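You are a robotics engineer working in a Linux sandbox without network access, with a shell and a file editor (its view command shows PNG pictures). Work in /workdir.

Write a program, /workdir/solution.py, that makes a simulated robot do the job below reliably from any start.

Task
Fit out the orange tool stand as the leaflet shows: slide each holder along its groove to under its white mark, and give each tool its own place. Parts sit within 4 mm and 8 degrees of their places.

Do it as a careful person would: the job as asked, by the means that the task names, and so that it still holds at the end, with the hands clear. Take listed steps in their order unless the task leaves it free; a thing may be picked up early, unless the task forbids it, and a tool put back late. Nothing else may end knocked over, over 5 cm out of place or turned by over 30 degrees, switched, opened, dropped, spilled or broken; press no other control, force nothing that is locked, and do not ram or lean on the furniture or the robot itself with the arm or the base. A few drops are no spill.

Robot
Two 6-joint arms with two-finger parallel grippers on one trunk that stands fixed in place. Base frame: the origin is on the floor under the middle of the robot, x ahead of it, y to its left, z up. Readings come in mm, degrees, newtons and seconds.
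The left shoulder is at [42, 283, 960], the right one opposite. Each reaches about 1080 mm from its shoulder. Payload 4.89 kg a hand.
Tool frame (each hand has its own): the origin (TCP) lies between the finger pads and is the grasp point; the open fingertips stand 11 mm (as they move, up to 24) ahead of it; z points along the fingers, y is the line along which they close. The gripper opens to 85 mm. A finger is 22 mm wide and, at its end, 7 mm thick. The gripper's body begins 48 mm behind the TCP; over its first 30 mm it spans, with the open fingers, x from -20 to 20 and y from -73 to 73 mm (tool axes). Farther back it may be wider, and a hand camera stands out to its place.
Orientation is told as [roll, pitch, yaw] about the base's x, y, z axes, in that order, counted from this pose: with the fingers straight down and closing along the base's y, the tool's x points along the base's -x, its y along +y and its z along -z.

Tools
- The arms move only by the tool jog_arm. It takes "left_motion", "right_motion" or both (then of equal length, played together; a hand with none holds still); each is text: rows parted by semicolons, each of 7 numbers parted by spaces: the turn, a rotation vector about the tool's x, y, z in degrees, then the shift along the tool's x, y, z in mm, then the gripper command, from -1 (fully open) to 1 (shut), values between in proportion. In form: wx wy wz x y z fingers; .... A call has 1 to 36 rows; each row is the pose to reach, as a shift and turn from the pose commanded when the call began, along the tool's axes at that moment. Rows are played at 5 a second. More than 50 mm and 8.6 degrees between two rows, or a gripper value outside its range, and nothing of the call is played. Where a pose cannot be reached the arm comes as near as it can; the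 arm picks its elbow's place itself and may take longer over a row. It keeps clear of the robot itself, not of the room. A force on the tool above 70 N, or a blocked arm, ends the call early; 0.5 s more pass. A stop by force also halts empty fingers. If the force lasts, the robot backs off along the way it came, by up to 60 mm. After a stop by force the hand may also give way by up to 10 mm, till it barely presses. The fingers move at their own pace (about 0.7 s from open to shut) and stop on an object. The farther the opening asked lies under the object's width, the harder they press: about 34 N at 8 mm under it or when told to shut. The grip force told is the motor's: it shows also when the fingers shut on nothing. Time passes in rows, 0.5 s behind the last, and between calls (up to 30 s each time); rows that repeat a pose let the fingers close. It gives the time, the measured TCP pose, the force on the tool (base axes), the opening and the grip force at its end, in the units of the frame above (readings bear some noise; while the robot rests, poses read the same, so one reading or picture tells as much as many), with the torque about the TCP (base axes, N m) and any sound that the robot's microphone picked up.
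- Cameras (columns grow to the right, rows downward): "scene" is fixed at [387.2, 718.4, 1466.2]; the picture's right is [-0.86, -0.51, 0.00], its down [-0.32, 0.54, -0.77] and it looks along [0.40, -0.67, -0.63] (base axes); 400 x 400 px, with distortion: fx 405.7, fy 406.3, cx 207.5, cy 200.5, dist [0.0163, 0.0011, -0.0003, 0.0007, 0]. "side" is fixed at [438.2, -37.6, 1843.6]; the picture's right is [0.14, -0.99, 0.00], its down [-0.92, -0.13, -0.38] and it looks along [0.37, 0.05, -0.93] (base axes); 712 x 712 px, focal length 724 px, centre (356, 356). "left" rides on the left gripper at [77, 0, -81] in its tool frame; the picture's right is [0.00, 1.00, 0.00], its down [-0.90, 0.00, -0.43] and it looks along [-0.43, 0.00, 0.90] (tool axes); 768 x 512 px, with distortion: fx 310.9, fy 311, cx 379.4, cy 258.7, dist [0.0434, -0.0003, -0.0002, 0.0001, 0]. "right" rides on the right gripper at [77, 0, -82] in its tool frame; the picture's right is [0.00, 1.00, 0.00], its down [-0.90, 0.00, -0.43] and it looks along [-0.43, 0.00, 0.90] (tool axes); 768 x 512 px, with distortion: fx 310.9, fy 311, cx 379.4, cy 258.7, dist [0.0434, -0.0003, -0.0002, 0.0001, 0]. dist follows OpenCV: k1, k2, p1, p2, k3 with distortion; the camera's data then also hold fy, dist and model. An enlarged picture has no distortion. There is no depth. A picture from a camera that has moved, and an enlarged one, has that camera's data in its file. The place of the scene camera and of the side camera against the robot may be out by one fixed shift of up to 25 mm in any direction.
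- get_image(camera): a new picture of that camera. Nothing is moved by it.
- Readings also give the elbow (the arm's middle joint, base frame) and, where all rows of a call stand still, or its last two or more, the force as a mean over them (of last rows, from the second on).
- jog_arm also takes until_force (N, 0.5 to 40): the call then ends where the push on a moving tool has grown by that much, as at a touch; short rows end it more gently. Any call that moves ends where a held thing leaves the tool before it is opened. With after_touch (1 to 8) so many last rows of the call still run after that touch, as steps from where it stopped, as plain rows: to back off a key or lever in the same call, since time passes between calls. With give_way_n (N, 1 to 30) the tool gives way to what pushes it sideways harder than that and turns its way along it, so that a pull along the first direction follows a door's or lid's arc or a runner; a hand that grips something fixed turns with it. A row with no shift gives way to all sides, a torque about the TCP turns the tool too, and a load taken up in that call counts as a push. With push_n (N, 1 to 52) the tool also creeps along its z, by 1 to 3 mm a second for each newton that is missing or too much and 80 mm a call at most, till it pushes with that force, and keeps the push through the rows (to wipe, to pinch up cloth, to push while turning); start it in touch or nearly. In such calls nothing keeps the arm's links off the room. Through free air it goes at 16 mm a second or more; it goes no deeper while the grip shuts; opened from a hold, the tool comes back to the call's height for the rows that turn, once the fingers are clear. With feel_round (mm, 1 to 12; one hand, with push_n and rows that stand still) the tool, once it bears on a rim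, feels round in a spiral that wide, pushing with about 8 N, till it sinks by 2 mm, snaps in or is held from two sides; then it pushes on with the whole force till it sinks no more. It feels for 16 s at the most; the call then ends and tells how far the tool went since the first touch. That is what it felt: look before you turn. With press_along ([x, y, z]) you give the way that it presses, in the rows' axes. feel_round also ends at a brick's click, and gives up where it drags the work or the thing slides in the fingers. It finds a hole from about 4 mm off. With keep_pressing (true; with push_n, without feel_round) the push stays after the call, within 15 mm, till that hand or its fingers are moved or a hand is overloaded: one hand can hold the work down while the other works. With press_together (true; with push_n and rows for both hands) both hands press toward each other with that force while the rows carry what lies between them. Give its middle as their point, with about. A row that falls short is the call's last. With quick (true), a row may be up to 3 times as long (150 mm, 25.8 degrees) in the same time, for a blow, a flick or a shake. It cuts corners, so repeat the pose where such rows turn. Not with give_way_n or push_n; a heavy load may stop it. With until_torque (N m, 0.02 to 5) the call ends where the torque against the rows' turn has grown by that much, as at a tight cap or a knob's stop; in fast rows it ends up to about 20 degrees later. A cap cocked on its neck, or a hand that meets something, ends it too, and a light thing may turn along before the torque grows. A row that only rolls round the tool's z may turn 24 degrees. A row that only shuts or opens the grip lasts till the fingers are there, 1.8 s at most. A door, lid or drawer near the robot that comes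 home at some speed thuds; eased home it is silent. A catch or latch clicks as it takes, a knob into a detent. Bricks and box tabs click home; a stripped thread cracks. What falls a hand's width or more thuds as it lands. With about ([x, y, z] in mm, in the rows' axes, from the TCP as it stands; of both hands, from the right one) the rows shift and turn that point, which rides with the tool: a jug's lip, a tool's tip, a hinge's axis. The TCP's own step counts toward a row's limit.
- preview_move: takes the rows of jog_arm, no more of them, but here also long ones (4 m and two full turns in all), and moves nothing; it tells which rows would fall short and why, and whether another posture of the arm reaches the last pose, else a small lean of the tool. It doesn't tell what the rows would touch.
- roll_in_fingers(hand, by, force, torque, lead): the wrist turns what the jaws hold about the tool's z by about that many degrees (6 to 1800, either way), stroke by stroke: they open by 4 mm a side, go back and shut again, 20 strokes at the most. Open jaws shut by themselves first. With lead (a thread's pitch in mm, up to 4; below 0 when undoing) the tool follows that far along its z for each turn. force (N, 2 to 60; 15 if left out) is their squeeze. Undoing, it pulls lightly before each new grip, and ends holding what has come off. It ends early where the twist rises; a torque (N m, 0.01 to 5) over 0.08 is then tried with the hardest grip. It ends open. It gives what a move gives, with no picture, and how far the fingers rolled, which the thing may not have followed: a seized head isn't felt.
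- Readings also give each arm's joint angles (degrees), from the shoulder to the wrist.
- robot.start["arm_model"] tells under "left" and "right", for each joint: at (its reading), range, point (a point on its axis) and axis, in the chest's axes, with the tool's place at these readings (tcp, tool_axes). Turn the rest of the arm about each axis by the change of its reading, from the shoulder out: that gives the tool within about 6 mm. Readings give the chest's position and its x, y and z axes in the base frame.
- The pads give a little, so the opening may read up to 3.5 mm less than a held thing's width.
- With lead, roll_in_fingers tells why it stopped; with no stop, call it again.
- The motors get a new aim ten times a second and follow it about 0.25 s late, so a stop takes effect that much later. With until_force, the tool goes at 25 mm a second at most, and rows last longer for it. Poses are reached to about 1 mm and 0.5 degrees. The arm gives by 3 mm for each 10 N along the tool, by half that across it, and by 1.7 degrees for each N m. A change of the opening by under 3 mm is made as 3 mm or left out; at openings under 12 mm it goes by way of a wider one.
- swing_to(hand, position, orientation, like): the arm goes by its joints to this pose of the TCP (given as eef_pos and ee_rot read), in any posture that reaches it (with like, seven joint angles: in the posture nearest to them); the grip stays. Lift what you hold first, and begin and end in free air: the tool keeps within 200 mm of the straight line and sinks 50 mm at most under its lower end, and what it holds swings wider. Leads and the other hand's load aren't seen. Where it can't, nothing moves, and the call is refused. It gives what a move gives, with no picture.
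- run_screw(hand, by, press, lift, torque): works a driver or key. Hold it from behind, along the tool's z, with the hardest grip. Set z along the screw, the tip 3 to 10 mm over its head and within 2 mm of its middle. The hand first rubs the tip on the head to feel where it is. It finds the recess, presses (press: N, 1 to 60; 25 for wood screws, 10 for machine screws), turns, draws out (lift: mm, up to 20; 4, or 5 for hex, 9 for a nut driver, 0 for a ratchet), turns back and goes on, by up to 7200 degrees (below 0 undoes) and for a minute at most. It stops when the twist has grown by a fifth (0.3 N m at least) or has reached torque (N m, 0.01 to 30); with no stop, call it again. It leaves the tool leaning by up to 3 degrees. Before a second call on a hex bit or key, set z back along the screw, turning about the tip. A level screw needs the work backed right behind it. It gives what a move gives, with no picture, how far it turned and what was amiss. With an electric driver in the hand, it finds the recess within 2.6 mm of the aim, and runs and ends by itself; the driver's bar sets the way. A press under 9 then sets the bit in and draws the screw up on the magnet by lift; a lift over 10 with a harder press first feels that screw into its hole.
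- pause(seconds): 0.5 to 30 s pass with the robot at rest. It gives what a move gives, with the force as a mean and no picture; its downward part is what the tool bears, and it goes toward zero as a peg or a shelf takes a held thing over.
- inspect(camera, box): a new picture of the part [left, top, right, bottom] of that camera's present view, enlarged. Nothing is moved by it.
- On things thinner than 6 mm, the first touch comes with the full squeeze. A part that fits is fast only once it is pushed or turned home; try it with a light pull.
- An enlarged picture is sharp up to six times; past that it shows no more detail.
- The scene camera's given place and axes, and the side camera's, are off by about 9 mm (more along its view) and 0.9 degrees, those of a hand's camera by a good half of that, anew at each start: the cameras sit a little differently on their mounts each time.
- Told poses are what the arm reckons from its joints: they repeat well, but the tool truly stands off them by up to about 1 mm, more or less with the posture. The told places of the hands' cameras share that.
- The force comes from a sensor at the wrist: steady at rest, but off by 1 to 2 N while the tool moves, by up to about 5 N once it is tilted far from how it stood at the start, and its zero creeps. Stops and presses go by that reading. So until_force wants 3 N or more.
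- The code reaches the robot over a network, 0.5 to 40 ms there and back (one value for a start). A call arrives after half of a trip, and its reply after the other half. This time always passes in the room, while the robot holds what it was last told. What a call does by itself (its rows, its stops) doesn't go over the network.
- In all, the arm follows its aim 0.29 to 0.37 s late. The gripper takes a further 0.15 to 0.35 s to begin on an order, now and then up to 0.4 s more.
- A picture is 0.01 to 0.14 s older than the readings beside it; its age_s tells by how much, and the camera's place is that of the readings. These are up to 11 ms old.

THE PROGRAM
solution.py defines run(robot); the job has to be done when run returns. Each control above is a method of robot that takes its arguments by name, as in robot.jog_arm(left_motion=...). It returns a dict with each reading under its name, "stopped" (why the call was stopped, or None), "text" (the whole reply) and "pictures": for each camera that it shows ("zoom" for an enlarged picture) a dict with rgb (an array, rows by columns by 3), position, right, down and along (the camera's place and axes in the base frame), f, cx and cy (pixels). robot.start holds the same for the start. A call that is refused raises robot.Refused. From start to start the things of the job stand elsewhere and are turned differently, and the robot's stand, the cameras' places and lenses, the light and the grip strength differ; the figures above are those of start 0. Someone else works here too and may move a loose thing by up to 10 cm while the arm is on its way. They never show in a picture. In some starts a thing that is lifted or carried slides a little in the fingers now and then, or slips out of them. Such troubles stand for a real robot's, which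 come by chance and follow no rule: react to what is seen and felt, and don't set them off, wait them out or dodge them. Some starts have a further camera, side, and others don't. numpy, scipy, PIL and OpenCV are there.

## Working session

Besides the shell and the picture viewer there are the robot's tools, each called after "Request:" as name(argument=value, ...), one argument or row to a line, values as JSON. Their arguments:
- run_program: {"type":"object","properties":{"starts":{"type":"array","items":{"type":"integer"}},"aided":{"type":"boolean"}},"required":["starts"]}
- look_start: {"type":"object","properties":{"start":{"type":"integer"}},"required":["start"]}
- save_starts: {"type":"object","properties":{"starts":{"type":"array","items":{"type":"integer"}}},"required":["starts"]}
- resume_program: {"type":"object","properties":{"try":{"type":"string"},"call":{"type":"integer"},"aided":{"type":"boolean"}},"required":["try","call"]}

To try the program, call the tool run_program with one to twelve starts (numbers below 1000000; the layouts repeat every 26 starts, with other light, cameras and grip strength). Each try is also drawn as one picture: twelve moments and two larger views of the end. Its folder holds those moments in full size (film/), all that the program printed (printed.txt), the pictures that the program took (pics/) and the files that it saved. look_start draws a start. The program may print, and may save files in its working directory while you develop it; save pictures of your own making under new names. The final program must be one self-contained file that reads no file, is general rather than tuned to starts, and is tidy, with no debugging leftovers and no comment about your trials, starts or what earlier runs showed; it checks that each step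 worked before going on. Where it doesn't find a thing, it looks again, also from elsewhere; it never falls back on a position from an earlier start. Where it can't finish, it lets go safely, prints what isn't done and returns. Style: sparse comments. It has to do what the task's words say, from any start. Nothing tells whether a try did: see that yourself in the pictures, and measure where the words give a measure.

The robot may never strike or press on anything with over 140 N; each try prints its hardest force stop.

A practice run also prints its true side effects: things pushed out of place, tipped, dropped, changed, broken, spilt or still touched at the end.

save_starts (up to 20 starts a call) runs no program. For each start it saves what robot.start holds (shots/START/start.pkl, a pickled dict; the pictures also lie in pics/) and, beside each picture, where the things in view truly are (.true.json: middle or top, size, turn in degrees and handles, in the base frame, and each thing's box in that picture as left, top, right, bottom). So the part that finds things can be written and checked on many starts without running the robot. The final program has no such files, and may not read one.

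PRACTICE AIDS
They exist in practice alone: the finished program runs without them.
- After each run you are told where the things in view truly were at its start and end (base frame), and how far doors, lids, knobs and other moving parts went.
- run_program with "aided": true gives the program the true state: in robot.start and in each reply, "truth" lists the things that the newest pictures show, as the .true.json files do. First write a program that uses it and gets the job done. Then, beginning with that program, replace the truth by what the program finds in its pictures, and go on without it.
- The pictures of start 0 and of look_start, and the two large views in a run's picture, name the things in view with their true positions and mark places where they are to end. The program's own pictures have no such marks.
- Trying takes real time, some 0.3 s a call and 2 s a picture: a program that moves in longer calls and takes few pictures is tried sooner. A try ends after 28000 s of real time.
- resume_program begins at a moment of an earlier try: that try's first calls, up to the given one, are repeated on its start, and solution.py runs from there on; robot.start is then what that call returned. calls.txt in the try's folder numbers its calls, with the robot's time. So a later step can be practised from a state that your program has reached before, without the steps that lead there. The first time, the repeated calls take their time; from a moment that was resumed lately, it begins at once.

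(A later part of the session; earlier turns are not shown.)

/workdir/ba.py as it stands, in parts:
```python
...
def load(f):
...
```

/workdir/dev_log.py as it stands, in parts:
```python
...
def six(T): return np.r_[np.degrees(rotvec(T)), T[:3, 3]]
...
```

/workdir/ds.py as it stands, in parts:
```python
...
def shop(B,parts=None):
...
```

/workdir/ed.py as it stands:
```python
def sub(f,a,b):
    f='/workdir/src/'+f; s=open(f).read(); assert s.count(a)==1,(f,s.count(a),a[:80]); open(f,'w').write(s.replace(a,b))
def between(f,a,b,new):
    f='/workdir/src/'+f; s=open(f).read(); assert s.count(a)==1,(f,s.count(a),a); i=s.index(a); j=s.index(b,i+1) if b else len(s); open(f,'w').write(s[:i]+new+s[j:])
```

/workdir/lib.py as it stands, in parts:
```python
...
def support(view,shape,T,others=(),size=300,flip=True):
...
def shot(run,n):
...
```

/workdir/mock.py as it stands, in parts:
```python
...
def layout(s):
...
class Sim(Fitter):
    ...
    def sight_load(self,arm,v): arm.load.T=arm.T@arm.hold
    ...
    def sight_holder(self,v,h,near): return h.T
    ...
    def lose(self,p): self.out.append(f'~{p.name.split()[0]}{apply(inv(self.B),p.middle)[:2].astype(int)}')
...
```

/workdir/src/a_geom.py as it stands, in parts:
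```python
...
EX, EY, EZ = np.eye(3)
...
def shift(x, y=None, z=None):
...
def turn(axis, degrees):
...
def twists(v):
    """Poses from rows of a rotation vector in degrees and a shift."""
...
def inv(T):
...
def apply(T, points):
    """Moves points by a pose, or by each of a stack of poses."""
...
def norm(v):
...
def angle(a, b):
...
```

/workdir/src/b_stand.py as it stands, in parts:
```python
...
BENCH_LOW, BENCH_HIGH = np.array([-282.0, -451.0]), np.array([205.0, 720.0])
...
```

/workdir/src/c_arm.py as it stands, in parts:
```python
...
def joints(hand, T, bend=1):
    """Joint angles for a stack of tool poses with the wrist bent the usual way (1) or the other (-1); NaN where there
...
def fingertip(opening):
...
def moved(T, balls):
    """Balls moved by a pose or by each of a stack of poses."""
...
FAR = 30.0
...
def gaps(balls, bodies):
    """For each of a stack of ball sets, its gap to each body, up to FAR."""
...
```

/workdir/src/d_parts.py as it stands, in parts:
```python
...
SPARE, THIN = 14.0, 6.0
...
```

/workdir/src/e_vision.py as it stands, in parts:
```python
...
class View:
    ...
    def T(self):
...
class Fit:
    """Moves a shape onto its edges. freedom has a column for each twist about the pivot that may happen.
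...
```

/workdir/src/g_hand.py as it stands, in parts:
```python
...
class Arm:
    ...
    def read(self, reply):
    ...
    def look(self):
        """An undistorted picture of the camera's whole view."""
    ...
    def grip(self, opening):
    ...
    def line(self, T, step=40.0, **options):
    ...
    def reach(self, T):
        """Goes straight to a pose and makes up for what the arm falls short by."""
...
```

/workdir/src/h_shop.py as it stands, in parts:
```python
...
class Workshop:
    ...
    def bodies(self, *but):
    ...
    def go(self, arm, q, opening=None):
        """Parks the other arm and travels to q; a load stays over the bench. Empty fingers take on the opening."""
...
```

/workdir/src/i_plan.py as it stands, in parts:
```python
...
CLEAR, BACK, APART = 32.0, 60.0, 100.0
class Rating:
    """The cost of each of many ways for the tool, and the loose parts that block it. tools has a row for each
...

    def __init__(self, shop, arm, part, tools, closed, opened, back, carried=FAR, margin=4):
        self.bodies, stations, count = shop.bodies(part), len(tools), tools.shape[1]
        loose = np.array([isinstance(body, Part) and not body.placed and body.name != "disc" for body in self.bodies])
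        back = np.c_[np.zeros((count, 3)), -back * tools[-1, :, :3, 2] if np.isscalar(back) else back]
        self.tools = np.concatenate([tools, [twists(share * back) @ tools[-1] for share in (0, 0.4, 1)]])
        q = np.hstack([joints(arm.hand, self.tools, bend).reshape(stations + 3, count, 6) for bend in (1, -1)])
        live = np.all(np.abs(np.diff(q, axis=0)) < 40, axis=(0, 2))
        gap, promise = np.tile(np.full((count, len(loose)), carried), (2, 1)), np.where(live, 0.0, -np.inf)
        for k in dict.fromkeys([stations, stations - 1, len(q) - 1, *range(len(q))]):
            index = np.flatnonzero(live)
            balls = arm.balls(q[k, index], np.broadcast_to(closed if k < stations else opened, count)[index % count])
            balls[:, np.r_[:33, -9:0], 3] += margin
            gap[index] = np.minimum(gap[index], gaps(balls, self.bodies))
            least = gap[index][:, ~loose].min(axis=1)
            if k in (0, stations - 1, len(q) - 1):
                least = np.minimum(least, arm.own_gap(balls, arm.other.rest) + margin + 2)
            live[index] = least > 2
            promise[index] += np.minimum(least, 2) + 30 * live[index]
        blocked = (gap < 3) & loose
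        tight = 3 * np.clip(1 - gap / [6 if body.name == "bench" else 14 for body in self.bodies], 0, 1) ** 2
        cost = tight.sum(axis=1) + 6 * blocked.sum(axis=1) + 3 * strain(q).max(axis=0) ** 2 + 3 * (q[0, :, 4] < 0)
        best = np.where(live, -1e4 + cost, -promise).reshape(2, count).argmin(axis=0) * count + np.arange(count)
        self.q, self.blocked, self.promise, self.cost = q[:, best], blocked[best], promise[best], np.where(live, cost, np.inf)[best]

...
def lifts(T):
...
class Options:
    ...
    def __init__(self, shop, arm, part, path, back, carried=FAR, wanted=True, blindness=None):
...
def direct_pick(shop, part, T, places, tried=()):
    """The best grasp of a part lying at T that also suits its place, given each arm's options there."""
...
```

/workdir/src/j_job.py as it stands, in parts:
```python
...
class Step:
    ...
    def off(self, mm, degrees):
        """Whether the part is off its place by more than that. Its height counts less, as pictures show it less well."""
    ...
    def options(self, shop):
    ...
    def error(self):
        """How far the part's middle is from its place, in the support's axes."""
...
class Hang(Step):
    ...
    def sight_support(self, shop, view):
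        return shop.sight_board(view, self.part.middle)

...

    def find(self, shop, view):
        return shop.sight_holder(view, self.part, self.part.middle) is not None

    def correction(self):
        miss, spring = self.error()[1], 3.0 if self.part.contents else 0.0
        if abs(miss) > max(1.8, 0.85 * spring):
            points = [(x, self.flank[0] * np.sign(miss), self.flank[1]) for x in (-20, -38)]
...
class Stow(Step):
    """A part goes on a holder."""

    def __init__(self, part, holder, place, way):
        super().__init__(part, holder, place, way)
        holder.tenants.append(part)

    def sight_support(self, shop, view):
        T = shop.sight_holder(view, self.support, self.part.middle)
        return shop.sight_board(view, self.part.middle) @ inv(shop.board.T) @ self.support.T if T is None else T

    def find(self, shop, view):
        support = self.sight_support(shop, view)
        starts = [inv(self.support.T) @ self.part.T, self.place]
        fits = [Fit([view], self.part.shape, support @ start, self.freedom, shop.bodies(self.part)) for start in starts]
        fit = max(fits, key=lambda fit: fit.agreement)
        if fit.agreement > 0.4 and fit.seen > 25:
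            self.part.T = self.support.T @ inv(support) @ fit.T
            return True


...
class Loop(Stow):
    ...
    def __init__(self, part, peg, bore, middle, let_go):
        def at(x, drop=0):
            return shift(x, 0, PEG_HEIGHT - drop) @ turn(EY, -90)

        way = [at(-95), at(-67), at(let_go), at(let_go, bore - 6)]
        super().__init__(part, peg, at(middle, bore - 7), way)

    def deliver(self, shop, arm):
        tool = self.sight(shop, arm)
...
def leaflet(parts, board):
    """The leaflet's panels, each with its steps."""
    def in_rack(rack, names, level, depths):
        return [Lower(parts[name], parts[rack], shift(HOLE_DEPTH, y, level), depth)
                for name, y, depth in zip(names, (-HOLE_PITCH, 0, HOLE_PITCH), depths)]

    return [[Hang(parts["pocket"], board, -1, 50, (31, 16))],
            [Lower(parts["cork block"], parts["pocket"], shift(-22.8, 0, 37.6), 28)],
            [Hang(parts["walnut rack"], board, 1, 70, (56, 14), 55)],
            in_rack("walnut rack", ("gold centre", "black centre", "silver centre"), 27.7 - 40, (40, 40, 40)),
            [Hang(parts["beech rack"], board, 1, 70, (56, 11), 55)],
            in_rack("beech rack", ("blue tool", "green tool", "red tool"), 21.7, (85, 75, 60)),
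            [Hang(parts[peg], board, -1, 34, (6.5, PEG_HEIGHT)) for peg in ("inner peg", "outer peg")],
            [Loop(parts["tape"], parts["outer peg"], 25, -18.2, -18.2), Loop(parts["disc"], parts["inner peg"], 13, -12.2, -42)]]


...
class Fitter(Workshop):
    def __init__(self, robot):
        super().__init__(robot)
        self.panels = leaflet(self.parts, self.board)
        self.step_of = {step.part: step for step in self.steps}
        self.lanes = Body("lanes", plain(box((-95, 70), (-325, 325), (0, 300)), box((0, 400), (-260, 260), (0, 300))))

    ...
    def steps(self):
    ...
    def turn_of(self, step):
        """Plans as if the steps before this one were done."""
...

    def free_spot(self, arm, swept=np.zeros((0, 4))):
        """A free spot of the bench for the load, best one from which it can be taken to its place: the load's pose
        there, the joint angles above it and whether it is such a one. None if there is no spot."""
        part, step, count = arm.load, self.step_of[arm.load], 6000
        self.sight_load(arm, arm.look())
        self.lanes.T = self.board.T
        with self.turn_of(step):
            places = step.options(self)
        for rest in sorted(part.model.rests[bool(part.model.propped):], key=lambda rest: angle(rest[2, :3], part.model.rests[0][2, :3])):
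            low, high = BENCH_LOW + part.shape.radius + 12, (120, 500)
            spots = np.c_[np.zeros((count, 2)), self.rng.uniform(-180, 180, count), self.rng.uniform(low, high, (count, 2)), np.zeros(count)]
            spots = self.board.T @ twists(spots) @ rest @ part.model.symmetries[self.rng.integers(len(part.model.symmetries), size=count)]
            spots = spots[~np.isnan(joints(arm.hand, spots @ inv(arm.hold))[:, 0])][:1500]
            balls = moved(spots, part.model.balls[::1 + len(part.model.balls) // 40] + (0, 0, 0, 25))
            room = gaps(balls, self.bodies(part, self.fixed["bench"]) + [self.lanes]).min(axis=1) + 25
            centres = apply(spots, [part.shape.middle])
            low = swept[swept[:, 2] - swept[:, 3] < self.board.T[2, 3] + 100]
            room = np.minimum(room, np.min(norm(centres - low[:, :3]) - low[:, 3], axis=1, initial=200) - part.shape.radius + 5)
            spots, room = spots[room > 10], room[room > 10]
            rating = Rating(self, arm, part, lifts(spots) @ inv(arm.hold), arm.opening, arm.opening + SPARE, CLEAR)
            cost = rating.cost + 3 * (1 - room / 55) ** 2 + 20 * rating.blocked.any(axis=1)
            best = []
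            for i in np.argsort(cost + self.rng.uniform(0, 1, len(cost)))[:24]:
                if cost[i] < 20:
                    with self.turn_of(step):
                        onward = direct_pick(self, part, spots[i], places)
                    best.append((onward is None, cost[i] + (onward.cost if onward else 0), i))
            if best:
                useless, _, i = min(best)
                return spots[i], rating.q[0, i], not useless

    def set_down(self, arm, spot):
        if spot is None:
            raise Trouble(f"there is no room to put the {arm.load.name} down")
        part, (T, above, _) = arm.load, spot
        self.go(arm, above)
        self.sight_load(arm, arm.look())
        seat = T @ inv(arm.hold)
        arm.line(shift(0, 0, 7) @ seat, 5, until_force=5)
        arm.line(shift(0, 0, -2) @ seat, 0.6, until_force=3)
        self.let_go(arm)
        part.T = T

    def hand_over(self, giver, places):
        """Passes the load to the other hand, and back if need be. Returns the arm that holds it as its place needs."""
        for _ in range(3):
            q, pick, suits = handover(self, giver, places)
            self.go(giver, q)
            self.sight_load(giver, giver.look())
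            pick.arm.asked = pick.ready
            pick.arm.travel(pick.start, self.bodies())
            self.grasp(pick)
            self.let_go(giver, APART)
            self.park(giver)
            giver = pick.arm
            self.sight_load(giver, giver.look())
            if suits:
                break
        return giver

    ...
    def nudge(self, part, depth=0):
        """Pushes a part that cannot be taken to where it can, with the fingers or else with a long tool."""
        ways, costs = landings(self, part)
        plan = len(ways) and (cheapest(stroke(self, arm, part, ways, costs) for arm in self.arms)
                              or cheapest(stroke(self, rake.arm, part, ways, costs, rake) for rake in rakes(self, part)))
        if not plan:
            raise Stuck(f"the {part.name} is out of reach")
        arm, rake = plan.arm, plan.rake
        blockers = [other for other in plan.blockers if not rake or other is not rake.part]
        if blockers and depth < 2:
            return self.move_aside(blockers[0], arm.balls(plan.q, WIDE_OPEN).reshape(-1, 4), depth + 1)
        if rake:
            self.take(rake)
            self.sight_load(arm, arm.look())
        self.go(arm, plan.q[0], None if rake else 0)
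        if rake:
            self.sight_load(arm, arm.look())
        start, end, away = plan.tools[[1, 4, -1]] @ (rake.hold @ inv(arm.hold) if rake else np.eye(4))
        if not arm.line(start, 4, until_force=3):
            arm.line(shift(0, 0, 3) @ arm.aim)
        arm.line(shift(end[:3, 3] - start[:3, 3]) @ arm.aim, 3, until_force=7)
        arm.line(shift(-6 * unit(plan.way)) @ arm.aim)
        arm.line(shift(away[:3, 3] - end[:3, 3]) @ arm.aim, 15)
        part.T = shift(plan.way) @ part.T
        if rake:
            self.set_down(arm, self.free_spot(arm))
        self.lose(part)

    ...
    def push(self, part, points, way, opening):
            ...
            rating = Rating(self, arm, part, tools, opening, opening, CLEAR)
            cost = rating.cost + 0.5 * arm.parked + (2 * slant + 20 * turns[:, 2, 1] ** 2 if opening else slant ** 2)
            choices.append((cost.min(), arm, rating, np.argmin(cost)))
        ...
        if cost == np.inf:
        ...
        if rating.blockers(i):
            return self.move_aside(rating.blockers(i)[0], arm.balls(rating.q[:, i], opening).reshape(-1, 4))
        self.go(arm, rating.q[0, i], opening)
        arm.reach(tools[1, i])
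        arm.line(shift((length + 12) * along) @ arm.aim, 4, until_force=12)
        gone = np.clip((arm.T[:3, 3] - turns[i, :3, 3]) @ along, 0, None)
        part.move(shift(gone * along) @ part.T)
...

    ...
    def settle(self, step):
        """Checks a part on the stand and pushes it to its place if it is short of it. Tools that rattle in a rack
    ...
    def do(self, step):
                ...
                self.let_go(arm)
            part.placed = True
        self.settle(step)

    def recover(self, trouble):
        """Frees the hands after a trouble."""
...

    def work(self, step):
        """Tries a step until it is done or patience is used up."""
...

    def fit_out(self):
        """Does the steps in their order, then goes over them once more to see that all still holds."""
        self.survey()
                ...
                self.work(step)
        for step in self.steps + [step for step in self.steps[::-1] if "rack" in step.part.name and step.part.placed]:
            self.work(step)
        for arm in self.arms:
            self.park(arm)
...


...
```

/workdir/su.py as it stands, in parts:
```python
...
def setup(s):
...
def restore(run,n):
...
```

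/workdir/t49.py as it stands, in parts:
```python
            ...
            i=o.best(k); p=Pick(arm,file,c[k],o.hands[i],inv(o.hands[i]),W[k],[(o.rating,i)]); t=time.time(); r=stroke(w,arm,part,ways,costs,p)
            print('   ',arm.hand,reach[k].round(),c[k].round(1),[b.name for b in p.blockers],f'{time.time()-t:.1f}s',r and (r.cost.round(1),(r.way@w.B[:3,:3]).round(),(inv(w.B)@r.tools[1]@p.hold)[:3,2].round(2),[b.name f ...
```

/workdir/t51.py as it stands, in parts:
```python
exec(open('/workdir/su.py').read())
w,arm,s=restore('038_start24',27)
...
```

```bash
cd /workdir && cp -r src src_bak_038 && cat > /tmp/e.py <<'E'
from ed import *
sub('i_plan.py','''    def __init__(self, shop, arm, part, tools, closed, opened, back, carried=FAR, margin=4):''',
 '''    def __init__(self, shop, arm, part, tools, closed, opened, back, carried=FAR, margin=4, bends=(1, -1)):''')
sub('i_plan.py','''reshape(stations + 3, count, 6) for bend in (1, -1)])''','''reshape(stations + 3, count, 6) for bend in bends])''')
sub('i_plan.py','''np.tile(np.full((count, len(loose)), carried), (2, 1))''','''np.tile(np.full((count, len(loose)), carried), (len(bends), 1))''')
sub('i_plan.py','''-promise).reshape(2, count)''','''-promise).reshape(len(bends), count)''')
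between('j_job.py','    def free_spot(','    def set_down(','''    def free_spot(self, arm, swept=np.zeros((0, 4))):
        """A free spot of the bench for the load, best one from which it can be taken to its place: the load's pose
        there, the joint angles above it and whether it is such a one. None if there is no spot."""
        part, model, step, count = arm.load, arm.load.model, self.step_of[arm.load], 20000
        self.sight_load(arm, arm.look())
        self.lanes.T = self.board.T
        with self.turn_of(step):
            places = step.options(self)
        rests = sorted(model.rests[bool(model.propped):], key=lambda rest: angle(rest[2, :3], model.rests[0][2, :3]))
        low, swept = BENCH_LOW + part.shape.radius + 12, swept[swept[:, 2] - swept[:, 3] < self.board.T[2, 3] + 100]
        for bend, lanes, rest in itertools.product(np.sign(arm.q[4]) * np.array([1, -1]), ([self.lanes], []), rests):
            spots = self.board.T @ twists(self.rng.uniform((0, 0, -180, *low, 0), (0, 0, 180, 120, 500, 0), (count, 6)))
            spots = spots @ rest @ model.symmetries[self.rng.integers(len(model.symmetries), size=count)]
            tools = spots @ inv(arm.hold)
            spots = spots[(tools[:, 2, 2] < 0.1) & ~np.isnan(joints(arm.hand, tools, bend)[:, 0])][:3000]
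            balls = moved(spots, model.balls[::1 + len(model.balls) // 40] + (0, 0, 0, 25))
            room = gaps(balls, self.bodies(part, self.fixed["bench"]) + lanes).min(axis=1) + 25
            free = norm(apply(spots, [part.shape.middle]) - swept[:, :3]) - swept[:, 3] - part.shape.radius
            room = np.minimum(room, free.min(axis=1, initial=200) + 5)
            spots, room = spots[room > 10][:800], room[room > 10][:800]
            rating = Rating(self, arm, part, lifts(spots) @ inv(arm.hold), arm.opening, arm.opening + SPARE, CLEAR, bends=[bend])
            cost = rating.cost + 3 * (1 - room / 55) ** 2 + 20 * rating.blocked.any(axis=1)
            best = []
            for i in np.argsort(cost + self.rng.uniform(0, 1, len(cost)))[:24]:
                if cost[i] < 20:
                    with self.turn_of(step):
                        onward = direct_pick(self, part, spots[i], places)
                    best.append((onward is None, cost[i] + (onward.cost if onward else 0), i))
            if best:
                useless, _, i = min(best)
                return spots[i], rating.q[0, i], not useless

''')
sub('j_job.py','''        start, end, away = plan.tools[[1, 4, -1]] @ (rake.hold @ inv(arm.hold) if rake else np.eye(4))
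''','''        start, end, away = plan.tools[[1, 4, -1]]
        if rake:
            tip = rake.part.shape.low[2] * EZ
            start, end, away = plan.tools[[1, 4, -1]] @ shift(apply(rake.hold, tip) - apply(arm.hold, tip))
''')
between('j_job.py','    def recover(','    def work(','''    def lower(self, arm):
        """Takes the load straight down until it touches or the arm has no more room."""
        tools = np.array([shift(0, 0, -z) @ arm.T for z in range(0, 400, 5)])
        q = joints(arm.hand, tools, np.sign(arm.q[4]))
        free = ~np.isnan(q[:, 0]) & (gaps(arm.balls(q, arm.opening + SPARE), self.bodies(arm.load)).min(axis=1) > 2)
        arm.line(tools[max(np.argmin(np.r_[free, False]) - 1, 0)], 5, until_force=6)

    def recover(self, trouble):
        """Frees the hands after a trouble."""
        for arm in self.arms:
            for attempt in range(5):
                try:
                    if arm.load and not isinstance(trouble, Dropped) and attempt < 4:
                        self.set_down(arm, self.free_spot(arm))
                    elif arm.load and not isinstance(trouble, Dropped):
                        self.lower(arm)
                        arm.grip(arm.opening + SPARE)
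                except Trouble as further:
                    trouble = further
            if arm.load:
                part, arm.load = arm.load, None
                part.T = arm.T @ arm.hold
                self.lose(part)

''')
sub('j_job.py','''        starts = [inv(self.support.T) @ self.part.T, self.place]
        fits = [Fit([view], self.part.shape, support @ start, self.freedom, shop.bodies(self.part)) for start in starts]
        fit = max(fits, key=lambda fit: fit.agreement)
''','''
        def best(*starts):
            fits = [Fit([view], self.part.shape, support @ start, self.freedom, shop.bodies(self.part)) for start in starts]
            return max(fits, key=lambda fit: fit.agreement)

        fit = best(inv(self.support.T) @ self.part.T, self.place)
        if fit.agreement < 0.55 and self.strays:
            fit = max(fit, best(*self.strays), key=lambda fit: fit.agreement)
''')
sub('j_job.py','''    """A part goes on a holder."""

''','''    """A part goes on a holder. strays are other poses that it may have there."""

    strays = ()

''')
sub('j_job.py','''        super().__init__(part, peg, at(middle, bore - 7), way)
''','''        super().__init__(part, peg, at(middle, bore - 7), way)
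        self.strays = [at(x, bore - 7) @ turn(EX, skew) for x in np.arange(middle, -56, -7) for skew in range(-30, 31, 15)]
''')
E
PYTHONPATH=. python3 /tmp/e.py; cat src/e_vision.py | sed -n '/^def freedoms/,$p'
```

```text
def freedoms(turns=(0, 0, 0), shifts=(0, 0, 0), frame=np.eye(4)):
    """Columns for Fit from the degrees and mm that are likely about and along a frame's axes."""
    return np.kron(np.eye(2), frame[:3, :3]) * np.r_[np.radians(turns), shifts]


# ---------------------------------------------------------------- finding the stand

def fixed_view(picture):
    camera = pose(np.transpose([picture[axis] for axis in ("right", "down", "along")]), picture["position"])
    return View(picture, camera @ inv(CAMERA), np.eye(4), np.zeros((0, 4)))


def find_stand(views, rng):
    """The stand's rough pose, where its face covers the most orange and its surroundings the least, or None."""
    y, z = np.meshgrid(np.arange(-242, 243, 22.0), [-12, 15, 35, 70, 110, 150, 190, 230, 255])
    points = np.c_[0 * y.ravel(), y.ravel(), z.ravel()]
    sign = np.where((np.abs(points[:, 1]) < BOARD_END) & (points[:, 2] > 0) & (points[:, 2] < BOARD_TOP), 1.0, -2.0)
    masks = []
    for view in views:
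        r, g, b = cv2.split(cv2.GaussianBlur(view.rgb.astype(np.float32), (0, 0), 1) + 4)
        mask = ((r > 1.42 * g) & (g > 1.3 * b) & (r > 60)).astype(np.float32)
        masks.append(cv2.GaussianBlur(np.pad(mask[1:-1, 1:-1], 1), (0, 0), 2))
    low, high = (450, -700, 715, -120), (1150, 700, 765, 120)
    trials = rng.uniform(low, high, (20000, 4))
    for _ in range(40):
        T = twists(np.c_[np.zeros((len(trials), 2)), trials[:, [3, 0, 1, 2]]])
        score = sum(sample(mask, view.project(apply(T, points))) @ sign * (apply(inv(T), [view.T[:3, 3]])[:, 0, 0] < 0)
                    for view, mask in zip(views, masks))
        best = trials[np.argsort(-score)[:60]]
        a, b, c = best[rng.integers(60, size=(3, 600))]
        trials = np.vstack([best, a + rng.random((600, 1)) * (b - c) + rng.normal(size=(600, 4)) * (2, 2, 1, 0.4)]).clip(low, high)
    return T[np.argmax(score)] if score.max() > 50 else None


def finger_pads():
    face = outline((-10.3, 10.3), (-26.6, 9.5), 0, 1.9)[:, [0, 2, 1]]
    pads = Shape([Solid(np.vstack([face + 42.4 * side * EY, face + 49.9 * side * EY])) for side in (-1, 1)], spacing=1.5)
    pads.sharp[:] = False
    return pads


def calibrate(views, board, feet, mounts):
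    """Fits the stand's pose and the cameras' true seats to the views of the stand and of the open fingers."""
    pads = finger_pads()
    for spreads in (8, 4, 2, 1), (2, 1, 0.5), (1, 0.5):
        sightings = []
        for view in views:
            fit = Fit([view], board.shape, board.T, freedoms((1, 1, 1), (10, 10, 10)), spreads=spreads)
            if fit.seen > 120 and fit.agreement > 0.5:
                sightings.append((view, fit, None, (0.1, 0.5)))
        if not sightings:
            return False
        for view in views if spreads[0] <= 2 else ():
            fit = Fit([view], feet, board.T, freedoms((1, 1, 1), (5, 5, 5)), [board], spreads)
            if fit.seen > 40 and fit.agreement > 0.45:
                sightings.append((view, fit, None, (0.1, 0.5)))
            bare, tool = copy.copy(view), view.tool
            bare.balls = view.balls[:0]
            fit = Fit([bare], pads, tool, freedoms((0.3, 0.3, 0.3), (2, 2, 2)), spreads=spreads + (0.3,))
            if fit.agreement > 0.5:
                sightings.append((view, fit, tool, (0.3, 0.3)))
        terms = []
        for view, fit, tool, (degrees, mm) in sightings:
            doubt = np.linalg.inv(fit.information + 1e-6 * np.eye(6)) + np.diag([np.radians(degrees)] * 3 + [mm] * 3) ** 2
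            terms.append((view, inv(view.T) @ fit.T, fit.pivot, tool, np.linalg.inv(np.linalg.cholesky(doubt))))

        def misses(x):
            mounts[0][:], mounts[1][:], board.T = map(twist, x.reshape(3, 6))
            rows = [x[:12] / np.tile([0.009] * 3 + [5] * 3, 2), x[12:14] / 2e-4]
            for view, relative, pivot, tool, weight in terms:
                seen, T = view.T @ relative, board.T if tool is None else tool
                rows.append(weight @ np.r_[rotvec(seen @ inv(T)), apply(seen, pivot) - apply(T, pivot)])
            return np.concatenate(rows)

        start = np.concatenate([np.r_[rotvec(T), T[:3, 3]] for T in (*mounts, board.T)])
        misses(least_squares(misses, start, loss="cauchy", f_scale=3, x_scale=np.tile([0.003] * 3 + [1] * 3, 3)).x)
    return True
```

```bash
cd /workdir && cat > /tmp/e.py <<'E'
from ed import *
sub('j_job.py','''    def find(self, shop, view):
        return shop.sight_holder(view, self.part, self.part.middle) is not None
''','''    def find(self, shop, view):
        for step in map(shop.step_of.get, self.part.contents):
            if step.strays:
                step.find(shop, view)
        return shop.sight_holder(view, self.part, self.part.middle) is not None
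''')
E
PYTHONPATH=. python3 /tmp/e.py; cat > t52.py <<'E'
exec(open('/workdir/su.py').read())
run='038_start9'
w,arm,s=restore(run,105)
for n in ('sight_board','sight_holder'): setattr(w,n,getattr(Workshop,n).__get__(w))
fits=[]
_i=Fit.__init__
def init(f,*a,**k): _i(f,*a,**k); fits.append(f)
Fit.__init__=init
for n in 105,106,109,110,111,112,113,114,115:
    v=shot(run,n)['view']; t=time.time()
    r=w.step_of[w.parts['inner peg']].find(w,v); a=max(f.agreement for f in fits[-1:]); st=w.step_of[w.parts['disc']]; del fits[:]
    r2=st.find(w,v)
    print(n,r,w.step_of[w.parts['inner peg']].error(),round(a,2),r2,st.error(),np.array(st.part.off(st.goal)),len(fits),round(max(f.agreement for f in fits[-2:]),2),f'{time.time()-t:.1f}s')
E
python3 t52.py; sed -n '/^class Fit/,/^def freedoms/p' src/e_vision.py
```

```text
105 True [-0.   -4.62  0.  ] 0.81 True [-27.04  -0.88   0.23] [27.06 16.91] 4 0.82 1.3s
106 True [-0.    2.11  0.  ] 0.77 True [-23.79  -0.25   1.04] [23.82 22.21] 4 0.82 0.6s
109 True [-0.    2.14  0.  ] 0.7 True [-23.87  -0.21   0.73] [23.88 21.86] 4 0.8 0.6s
110 True [-0.    2.15  0.  ] 0.81 True [-23.76  -0.2    0.42] [23.76 22.18] 4 0.85 0.3s
111 True [-0.    1.86  0.  ] 0.71 True [-23.99  -0.13   0.66] [24.   22.36] 4 0.79 0.2s
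112 True [-0.    1.84  0.  ] 0.68 True [-23.97  -0.07   1.01] [23.99 22.42] 4 0.8 0.2s
113 True [-0.   -3.03  0.  ] 0.76 True [2.74 0.19 0.78] [2.86 2.98] 4 0.79 0.6s
114 True [-0.  -2.9  0. ] 0.76 True [ 2.7  -0.17  1.08] [2.91 3.36] 4 0.79 0.2s
115 True [-0.   -2.99  0.  ] 0.77 True [ 2.95 -0.33  0.76] [3.07 3.63] 4 0.82 0.2s
class Fit:
    """Moves a shape onto its edges. freedom has a column for each twist about the pivot that may happen.
    agreement is the share of the visible edges that the pictures confirm, seen their length in samples."""

    def __init__(self, views, shape, T, freedom, others=(), spreads=(3.0, 1.2, 0.5), pivot=None):
        state, self.information = np.zeros(freedom.shape[1]), np.zeros((6, 6))
        self.pivot = shape.middle if pivot is None else pivot
        for spread in spreads:
            found = matches(views, shape, T, others, 2.5 * spread)
            for _ in range(10 if found else 0):
                centre = apply(T, self.pivot)
                self.information, g = map(sum, zip(*(m.equations(T, centre, spread) for m in found)))
                H = freedom.T @ self.information @ freedom + np.eye(len(state))
                step = 1.3 * np.linalg.solve(H, freedom.T @ g - state)
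                state, move = state + step, freedom @ step
                T = shift(centre) @ twist(move) @ shift(-centre) @ T
                if norm(move[3:]) + shape.radius * norm(move[:3]) < 0.02 * spread:
                    break
        self.T, self.seen = T, sum(m.weight.sum() for m in found)
        self.agreement = sum(m.weight @ m.pull(apply(T, m.points), 0.5)[2] for m in found) / (self.seen + 3.0)


def freedoms(turns=(0, 0, 0), shifts=(0, 0, 0), frame=np.eye(4)):
```

```bash
cd /workdir && cat > /tmp/e.py <<'E'
from ed import *
sub('j_job.py','''        for step in self.steps + [step for step in self.steps[::-1] if "rack" in step.part.name and step.part.placed]:
            self.work(step)
''','''        for _ in range(3):
            self.touched = False
            for step in self.steps + [step for step in self.steps[::-1] if "rack" in step.part.name and step.part.placed]:
                self.work(step)
            if not self.touched:
                break
''')
sub('j_job.py','''then goes over them once more to see that all still holds."""''','''then goes over them until all is seen to hold without a touch."""''')
sub('j_job.py','''        self.go(arm, rating.q[0, i], opening)
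        arm.reach(tools[1, i])
''','''        self.go(arm, rating.q[0, i], opening)
        self.touched = True
        arm.reach(tools[1, i])
''')
sub('j_job.py','''            part.placed = True
        self.settle(step)''','''            part.placed = self.touched = True
        self.settle(step)''')
sub('j_job.py','''        self.step_of = {step.part: step for step in self.steps}
''','''        self.step_of, self.touched = {step.part: step for step in self.steps}, False
''')
E
PYTHONPATH=. python3 /tmp/e.py; cat > t53.py <<'E'
exec(open('/workdir/su.py').read())
for s in range(26):
    B,P=layout(s); out=[]
    for n,T in P.items():
        m=apply(inv(B)@T,SHAPES['peg' if 'peg' in n else n].middle)
        if m[0]>0: out.append((n,m.round().astype(int).tolist()))
    print(s,six(B)[2:5].round(),out)
E
python3 t53.py; ls shots/1/pics shots/5/pics shots/27/pics shots/31/pics
```

```text
0 [  0. 878.   0.] [('black centre', [26, 299, 39])]
1 [  0. 978.   0.] [('silver centre', [92, 55, 40])]
2 [  0. 878. 100.] [('pocket', [25, -282, 26]), ('gold centre', [34, 266, 37])]
3 [  0. 928.   0.] [('pocket', [96, -266, 26]), ('black centre', [39, 370, 39])]
4 [  0. 928. 100.] [('pocket', [102, -286, 26]), ('gold centre', [121, 299, 37])]
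5 [  0. 928. 100.] [('walnut rack', [59, 363, 26]), ('pocket', [12, -285, 26]), ('silver centre', [35, 169, 40])]
6 [  0. 878.   0.] [('silver centre', [74, 209, 40]), ('black centre', [68, 374, 39]), ('tape', [16, -310, 12])]
7 [  0. 878.  50.] [('cork block', [22, -292, 14])]
8 [  0. 878. -50.] [('black centre', [191, 193, 39]), ('gold centre', [89, 428, 37]), ('tape', [52, -325, 12])]
9 [  0. 878.   0.] [('silver centre', [76, 86, 40]), ('gold centre', [75, 407, 37])]
10 [  0. 878. -50.] [('walnut rack', [144, 255, 26]), ('black centre', [163, 321, 39])]
11 [  0. 878. -50.] [('beech rack', [172, 330, 26])]
12 [  0. 928.  50.] [('pocket', [33, -293, 26]), ('silver centre', [119, 302, 40]), ('black centre', [29, 320, 39])]
13 [  0. 978. -50.] [('gold centre', [51, 254, 37])]
14 [  0. 928. -50.] [('pocket', [4, -320, 26])]
15 [ -90.  700. -228.] [('beech rack', [97, 223, 26]), ('tape', [53, -344, 12])]
16 [  0. 878.  50.] [('pocket', [59, -304, 26]), ('gold centre', [81, 333, 37])]
17 [   0.  878. -150.] [('beech rack', [67, 291, 26]), ('pocket', [2, -312, 26])]
18 [-45. 727. 122.] [('silver centre', [114, 305, 40]), ('black centre', [97, 93, 39]), ('gold centre', [63, 47, 37])]
19 [  0. 878.   0.] [('gold centre', [78, 263, 37]), ('cork block', [15, -277, 14])]
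20 [  0. 878.  50.] [('pocket', [58, -131, 26]), ('silver centre', [21, 405, 40]), ('cork block', [19, -326, 14])]
21 [   0.  878. -150.] [('beech rack', [145, 223, 26]), ('cork block', [21, -318, 14])]
22 [  0. 878. -50.] [('beech rack', [156, 240, 26]), ('silver centre', [185, 375, 40]), ('tape', [16, -290, 12])]
23 [  0. 928.  50.] [('gold centre', [34, 284, 37])]
24 [ -45.  797. -444.] [('walnut rack', [68, 276, 26]), ('pocket', [13, -332, 26]), ('black centre', [82, 37, 39]), ('gold centre', [154, 204, 37])]
25 [ -90.  650. -478.] [('beech rack', [58, 292, 26]), ('gold centre', [115, 406, 37]), ('tape', [112, -237, 12])]
shots/1/pics:
000_left.json
000_left.png
000_left.true.json
000_right.json
000_right.png
000_right.true.json
000_scene.json
000_scene.png
000_scene.true.json
000_side.json
000_side.png
000_side.true.json

shots/27/pics:
000_left.json
000_left.png
000_left.true.json
000_right.json
000_right.png
000_right.true.json
000_scene.json
000_scene.png
000_scene.true.json
000_side.json
000_side.png
000_side.true.json

shots/31/pics:
000_left.json
000_left.png
000_left.true.json
000_right.json
000_right.png
000_right.true.json
000_scene.json
000_scene.png
000_scene.true.json
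000_side.json
000_side.png
000_side.true.json

shots/5/pics:
000_left.json
000_left.png
000_left.true.json
000_right.json
000_right.png
000_right.true.json
000_scene.json
000_scene.png
000_scene.true.json
000_side.json
000_side.png
000_side.true.json
```

```bash
cd /workdir && cat > t54.py <<'E'
exec(open('/workdir/su.py').read())
# best clearance with which the file's tip gets to a point (stand frame), over free in-hand angles
def best(w,arm,P,others,rng,grip=66,lo=0,hi=135):
    file=w.parts['blue tool']; B=w.B; bodies=[b for b in w.fixed.values() if b.name not in ('bench',)]+others
    fb=file.model.balls
    def ev(x):
        R=Rotation.from_rotvec(x[:,:3]).as_matrix(); T=np.tile(np.eye(4),(len(x),1,1)); T[:,:3,:3]=R
        T[:,:3,3]=apply(B,P)-R@(file.shape.low[2]*EZ)
        ang=np.clip(x[:,3],-hi,hi)
        hand=shift(0,0,grip)@twists(np.c_[0*ang,180+ang,np.zeros((len(x),4))])@shift(0,0,6-fingertip(24.6))
        tools=T@hand; sc=np.full(len(x),-1e3)
        for bend in 1,-1:
            q=joints(arm.hand,tools,bend); ok=np.flatnonzero(~np.isnan(q[:,0]))
            if not len(ok): continue
            balls=arm.balls(q[ok],25); g=np.minimum(gaps(balls,bodies+[w.fixed['bench']]).min(1),gaps(moved(T[ok],fb),bodies).min(1)+2)
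            sc[ok]=np.maximum(sc[ok],g)
        return sc,tools,T
    x=np.c_[Rotation.random(30000,random_state=rng).as_rotvec(),rng.uniform(-hi,hi,30000)]
    for it in range(14):
        sc,tools,T=ev(x); o=np.argsort(-sc)[:40]; i=o[0]; res=(sc[i].round(1),'ang',np.clip(x[i,3],-hi,hi).round(),'tcp',(inv(B)@tools[i])[:3,3].round(),'z',(inv(B)@tools[i])[:3,2].round(2),'file',-(inv(B)@T[i])[:3,2].round(2))
        if sc[i]<-500: break
        x=np.vstack([x[o],np.tile(x[o],(30,1))+rng.normal(size=(1200,4))*(0.1,0.1,0.1,8)*rng.choice([0.2,0.6,1.5],(1200,1))])
    return res
rng=np.random.default_rng(0)
w=setup(5); 
for P in (23,160,8),(23,160,50),(28,150,8),(40,145,8),(26,169,74): print(5,P,*best(w,w.left,np.array(P,float),[w.parts['silver centre']],rng),flush=True)
w=setup(1)
for P in (92,35,8),(92,35,45),(92,42,72),(75,45,8),(110,45,8),(92,80,8),(92,120,8): 
  for arm in w.arms[:1+(P[2]>40)]: print(1,P,arm.hand,*best(w,arm,np.array(P,float),[w.parts['silver centre']],rng),flush=True)
E
python3 t54.py
```

```text
5 (23, 160, 8) 5.4 ang 80.0 tcp [120. 103. 114.] z [ 0.36 -0.28 -0.89] file [-0.69  0.41 -0.6 ]
5 (23, 160, 50) 1.6 ang -30.0 tcp [ 51. 101. 204.] z [ 0.3   0.39 -0.87] file [-0.22  0.34 -0.91]
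5 (28, 150, 8) 10.8 ang 96.0 tcp [146. 157. 101.] z [ 0.44 -0.72 -0.53] file [-0.83  0.04 -0.55]
5 (40, 145, 8) 16.9 ang -44.0 tcp [ -27.   90. -132.] z [ 0.64 -0.29  0.72] file [0.37 0.4  0.84]
5 (26, 169, 74) -4.5 ang -9.0 tcp [ 26. 152. 242.] z [ 0.14  0.1  -0.99] file [-0.01  0.1  -1.  ]
1 (92, 35, 8) left 7.9 ang 4.0 tcp [-40.  63. -94.] z [ 0.74 -0.17  0.66] file [ 0.78 -0.16  0.6 ]
1 (92, 35, 45) left 2.3 ang -45.0 tcp [ 83.  59. 207.] z [ 0.65 -0.31 -0.69] file [-0.02 -0.12 -0.99]
1 (92, 35, 45) right -7.7 ang 12.0 tcp [-73.  33.  82.] z [ 0.96  0.19 -0.23] file [ 0.98 -0.01 -0.22]
1 (92, 42, 72) left 0.1 ang -60.0 tcp [ 79.  13. 230.] z [ 0.77 -0.26 -0.57] file [-0.01  0.22 -0.97]
1 (92, 42, 72) right 1.0 ang -30.0 tcp [ 73. -50. 210.] z [ 0.54  0.54 -0.65] file [ 0.06  0.55 -0.84]
1 (75, 45, 8) left 13.1 ang 5.0 tcp [ -53.   41. -103.] z [ 0.8  -0.01  0.61] file [0.75 0.03 0.66]
1 (110, 45, 8) left 8.5 ang -28.0 tcp [ 88. 196.  76.] z [ 0.54 -0.76 -0.37] file [ 0.08 -0.91 -0.41]
1 (92, 80, 8) left 19.2 ang 39.0 tcp [ 83. 239.  52.] z [ 0.36 -0.65 -0.67] file [ 0.02 -0.98 -0.21]
1 (92, 120, 8) left 30.0 ang 24.0 tcp [ 84. 264.  93.] z [ 0.4  -0.73 -0.56] file [ 0.01 -0.87 -0.5 ]
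```

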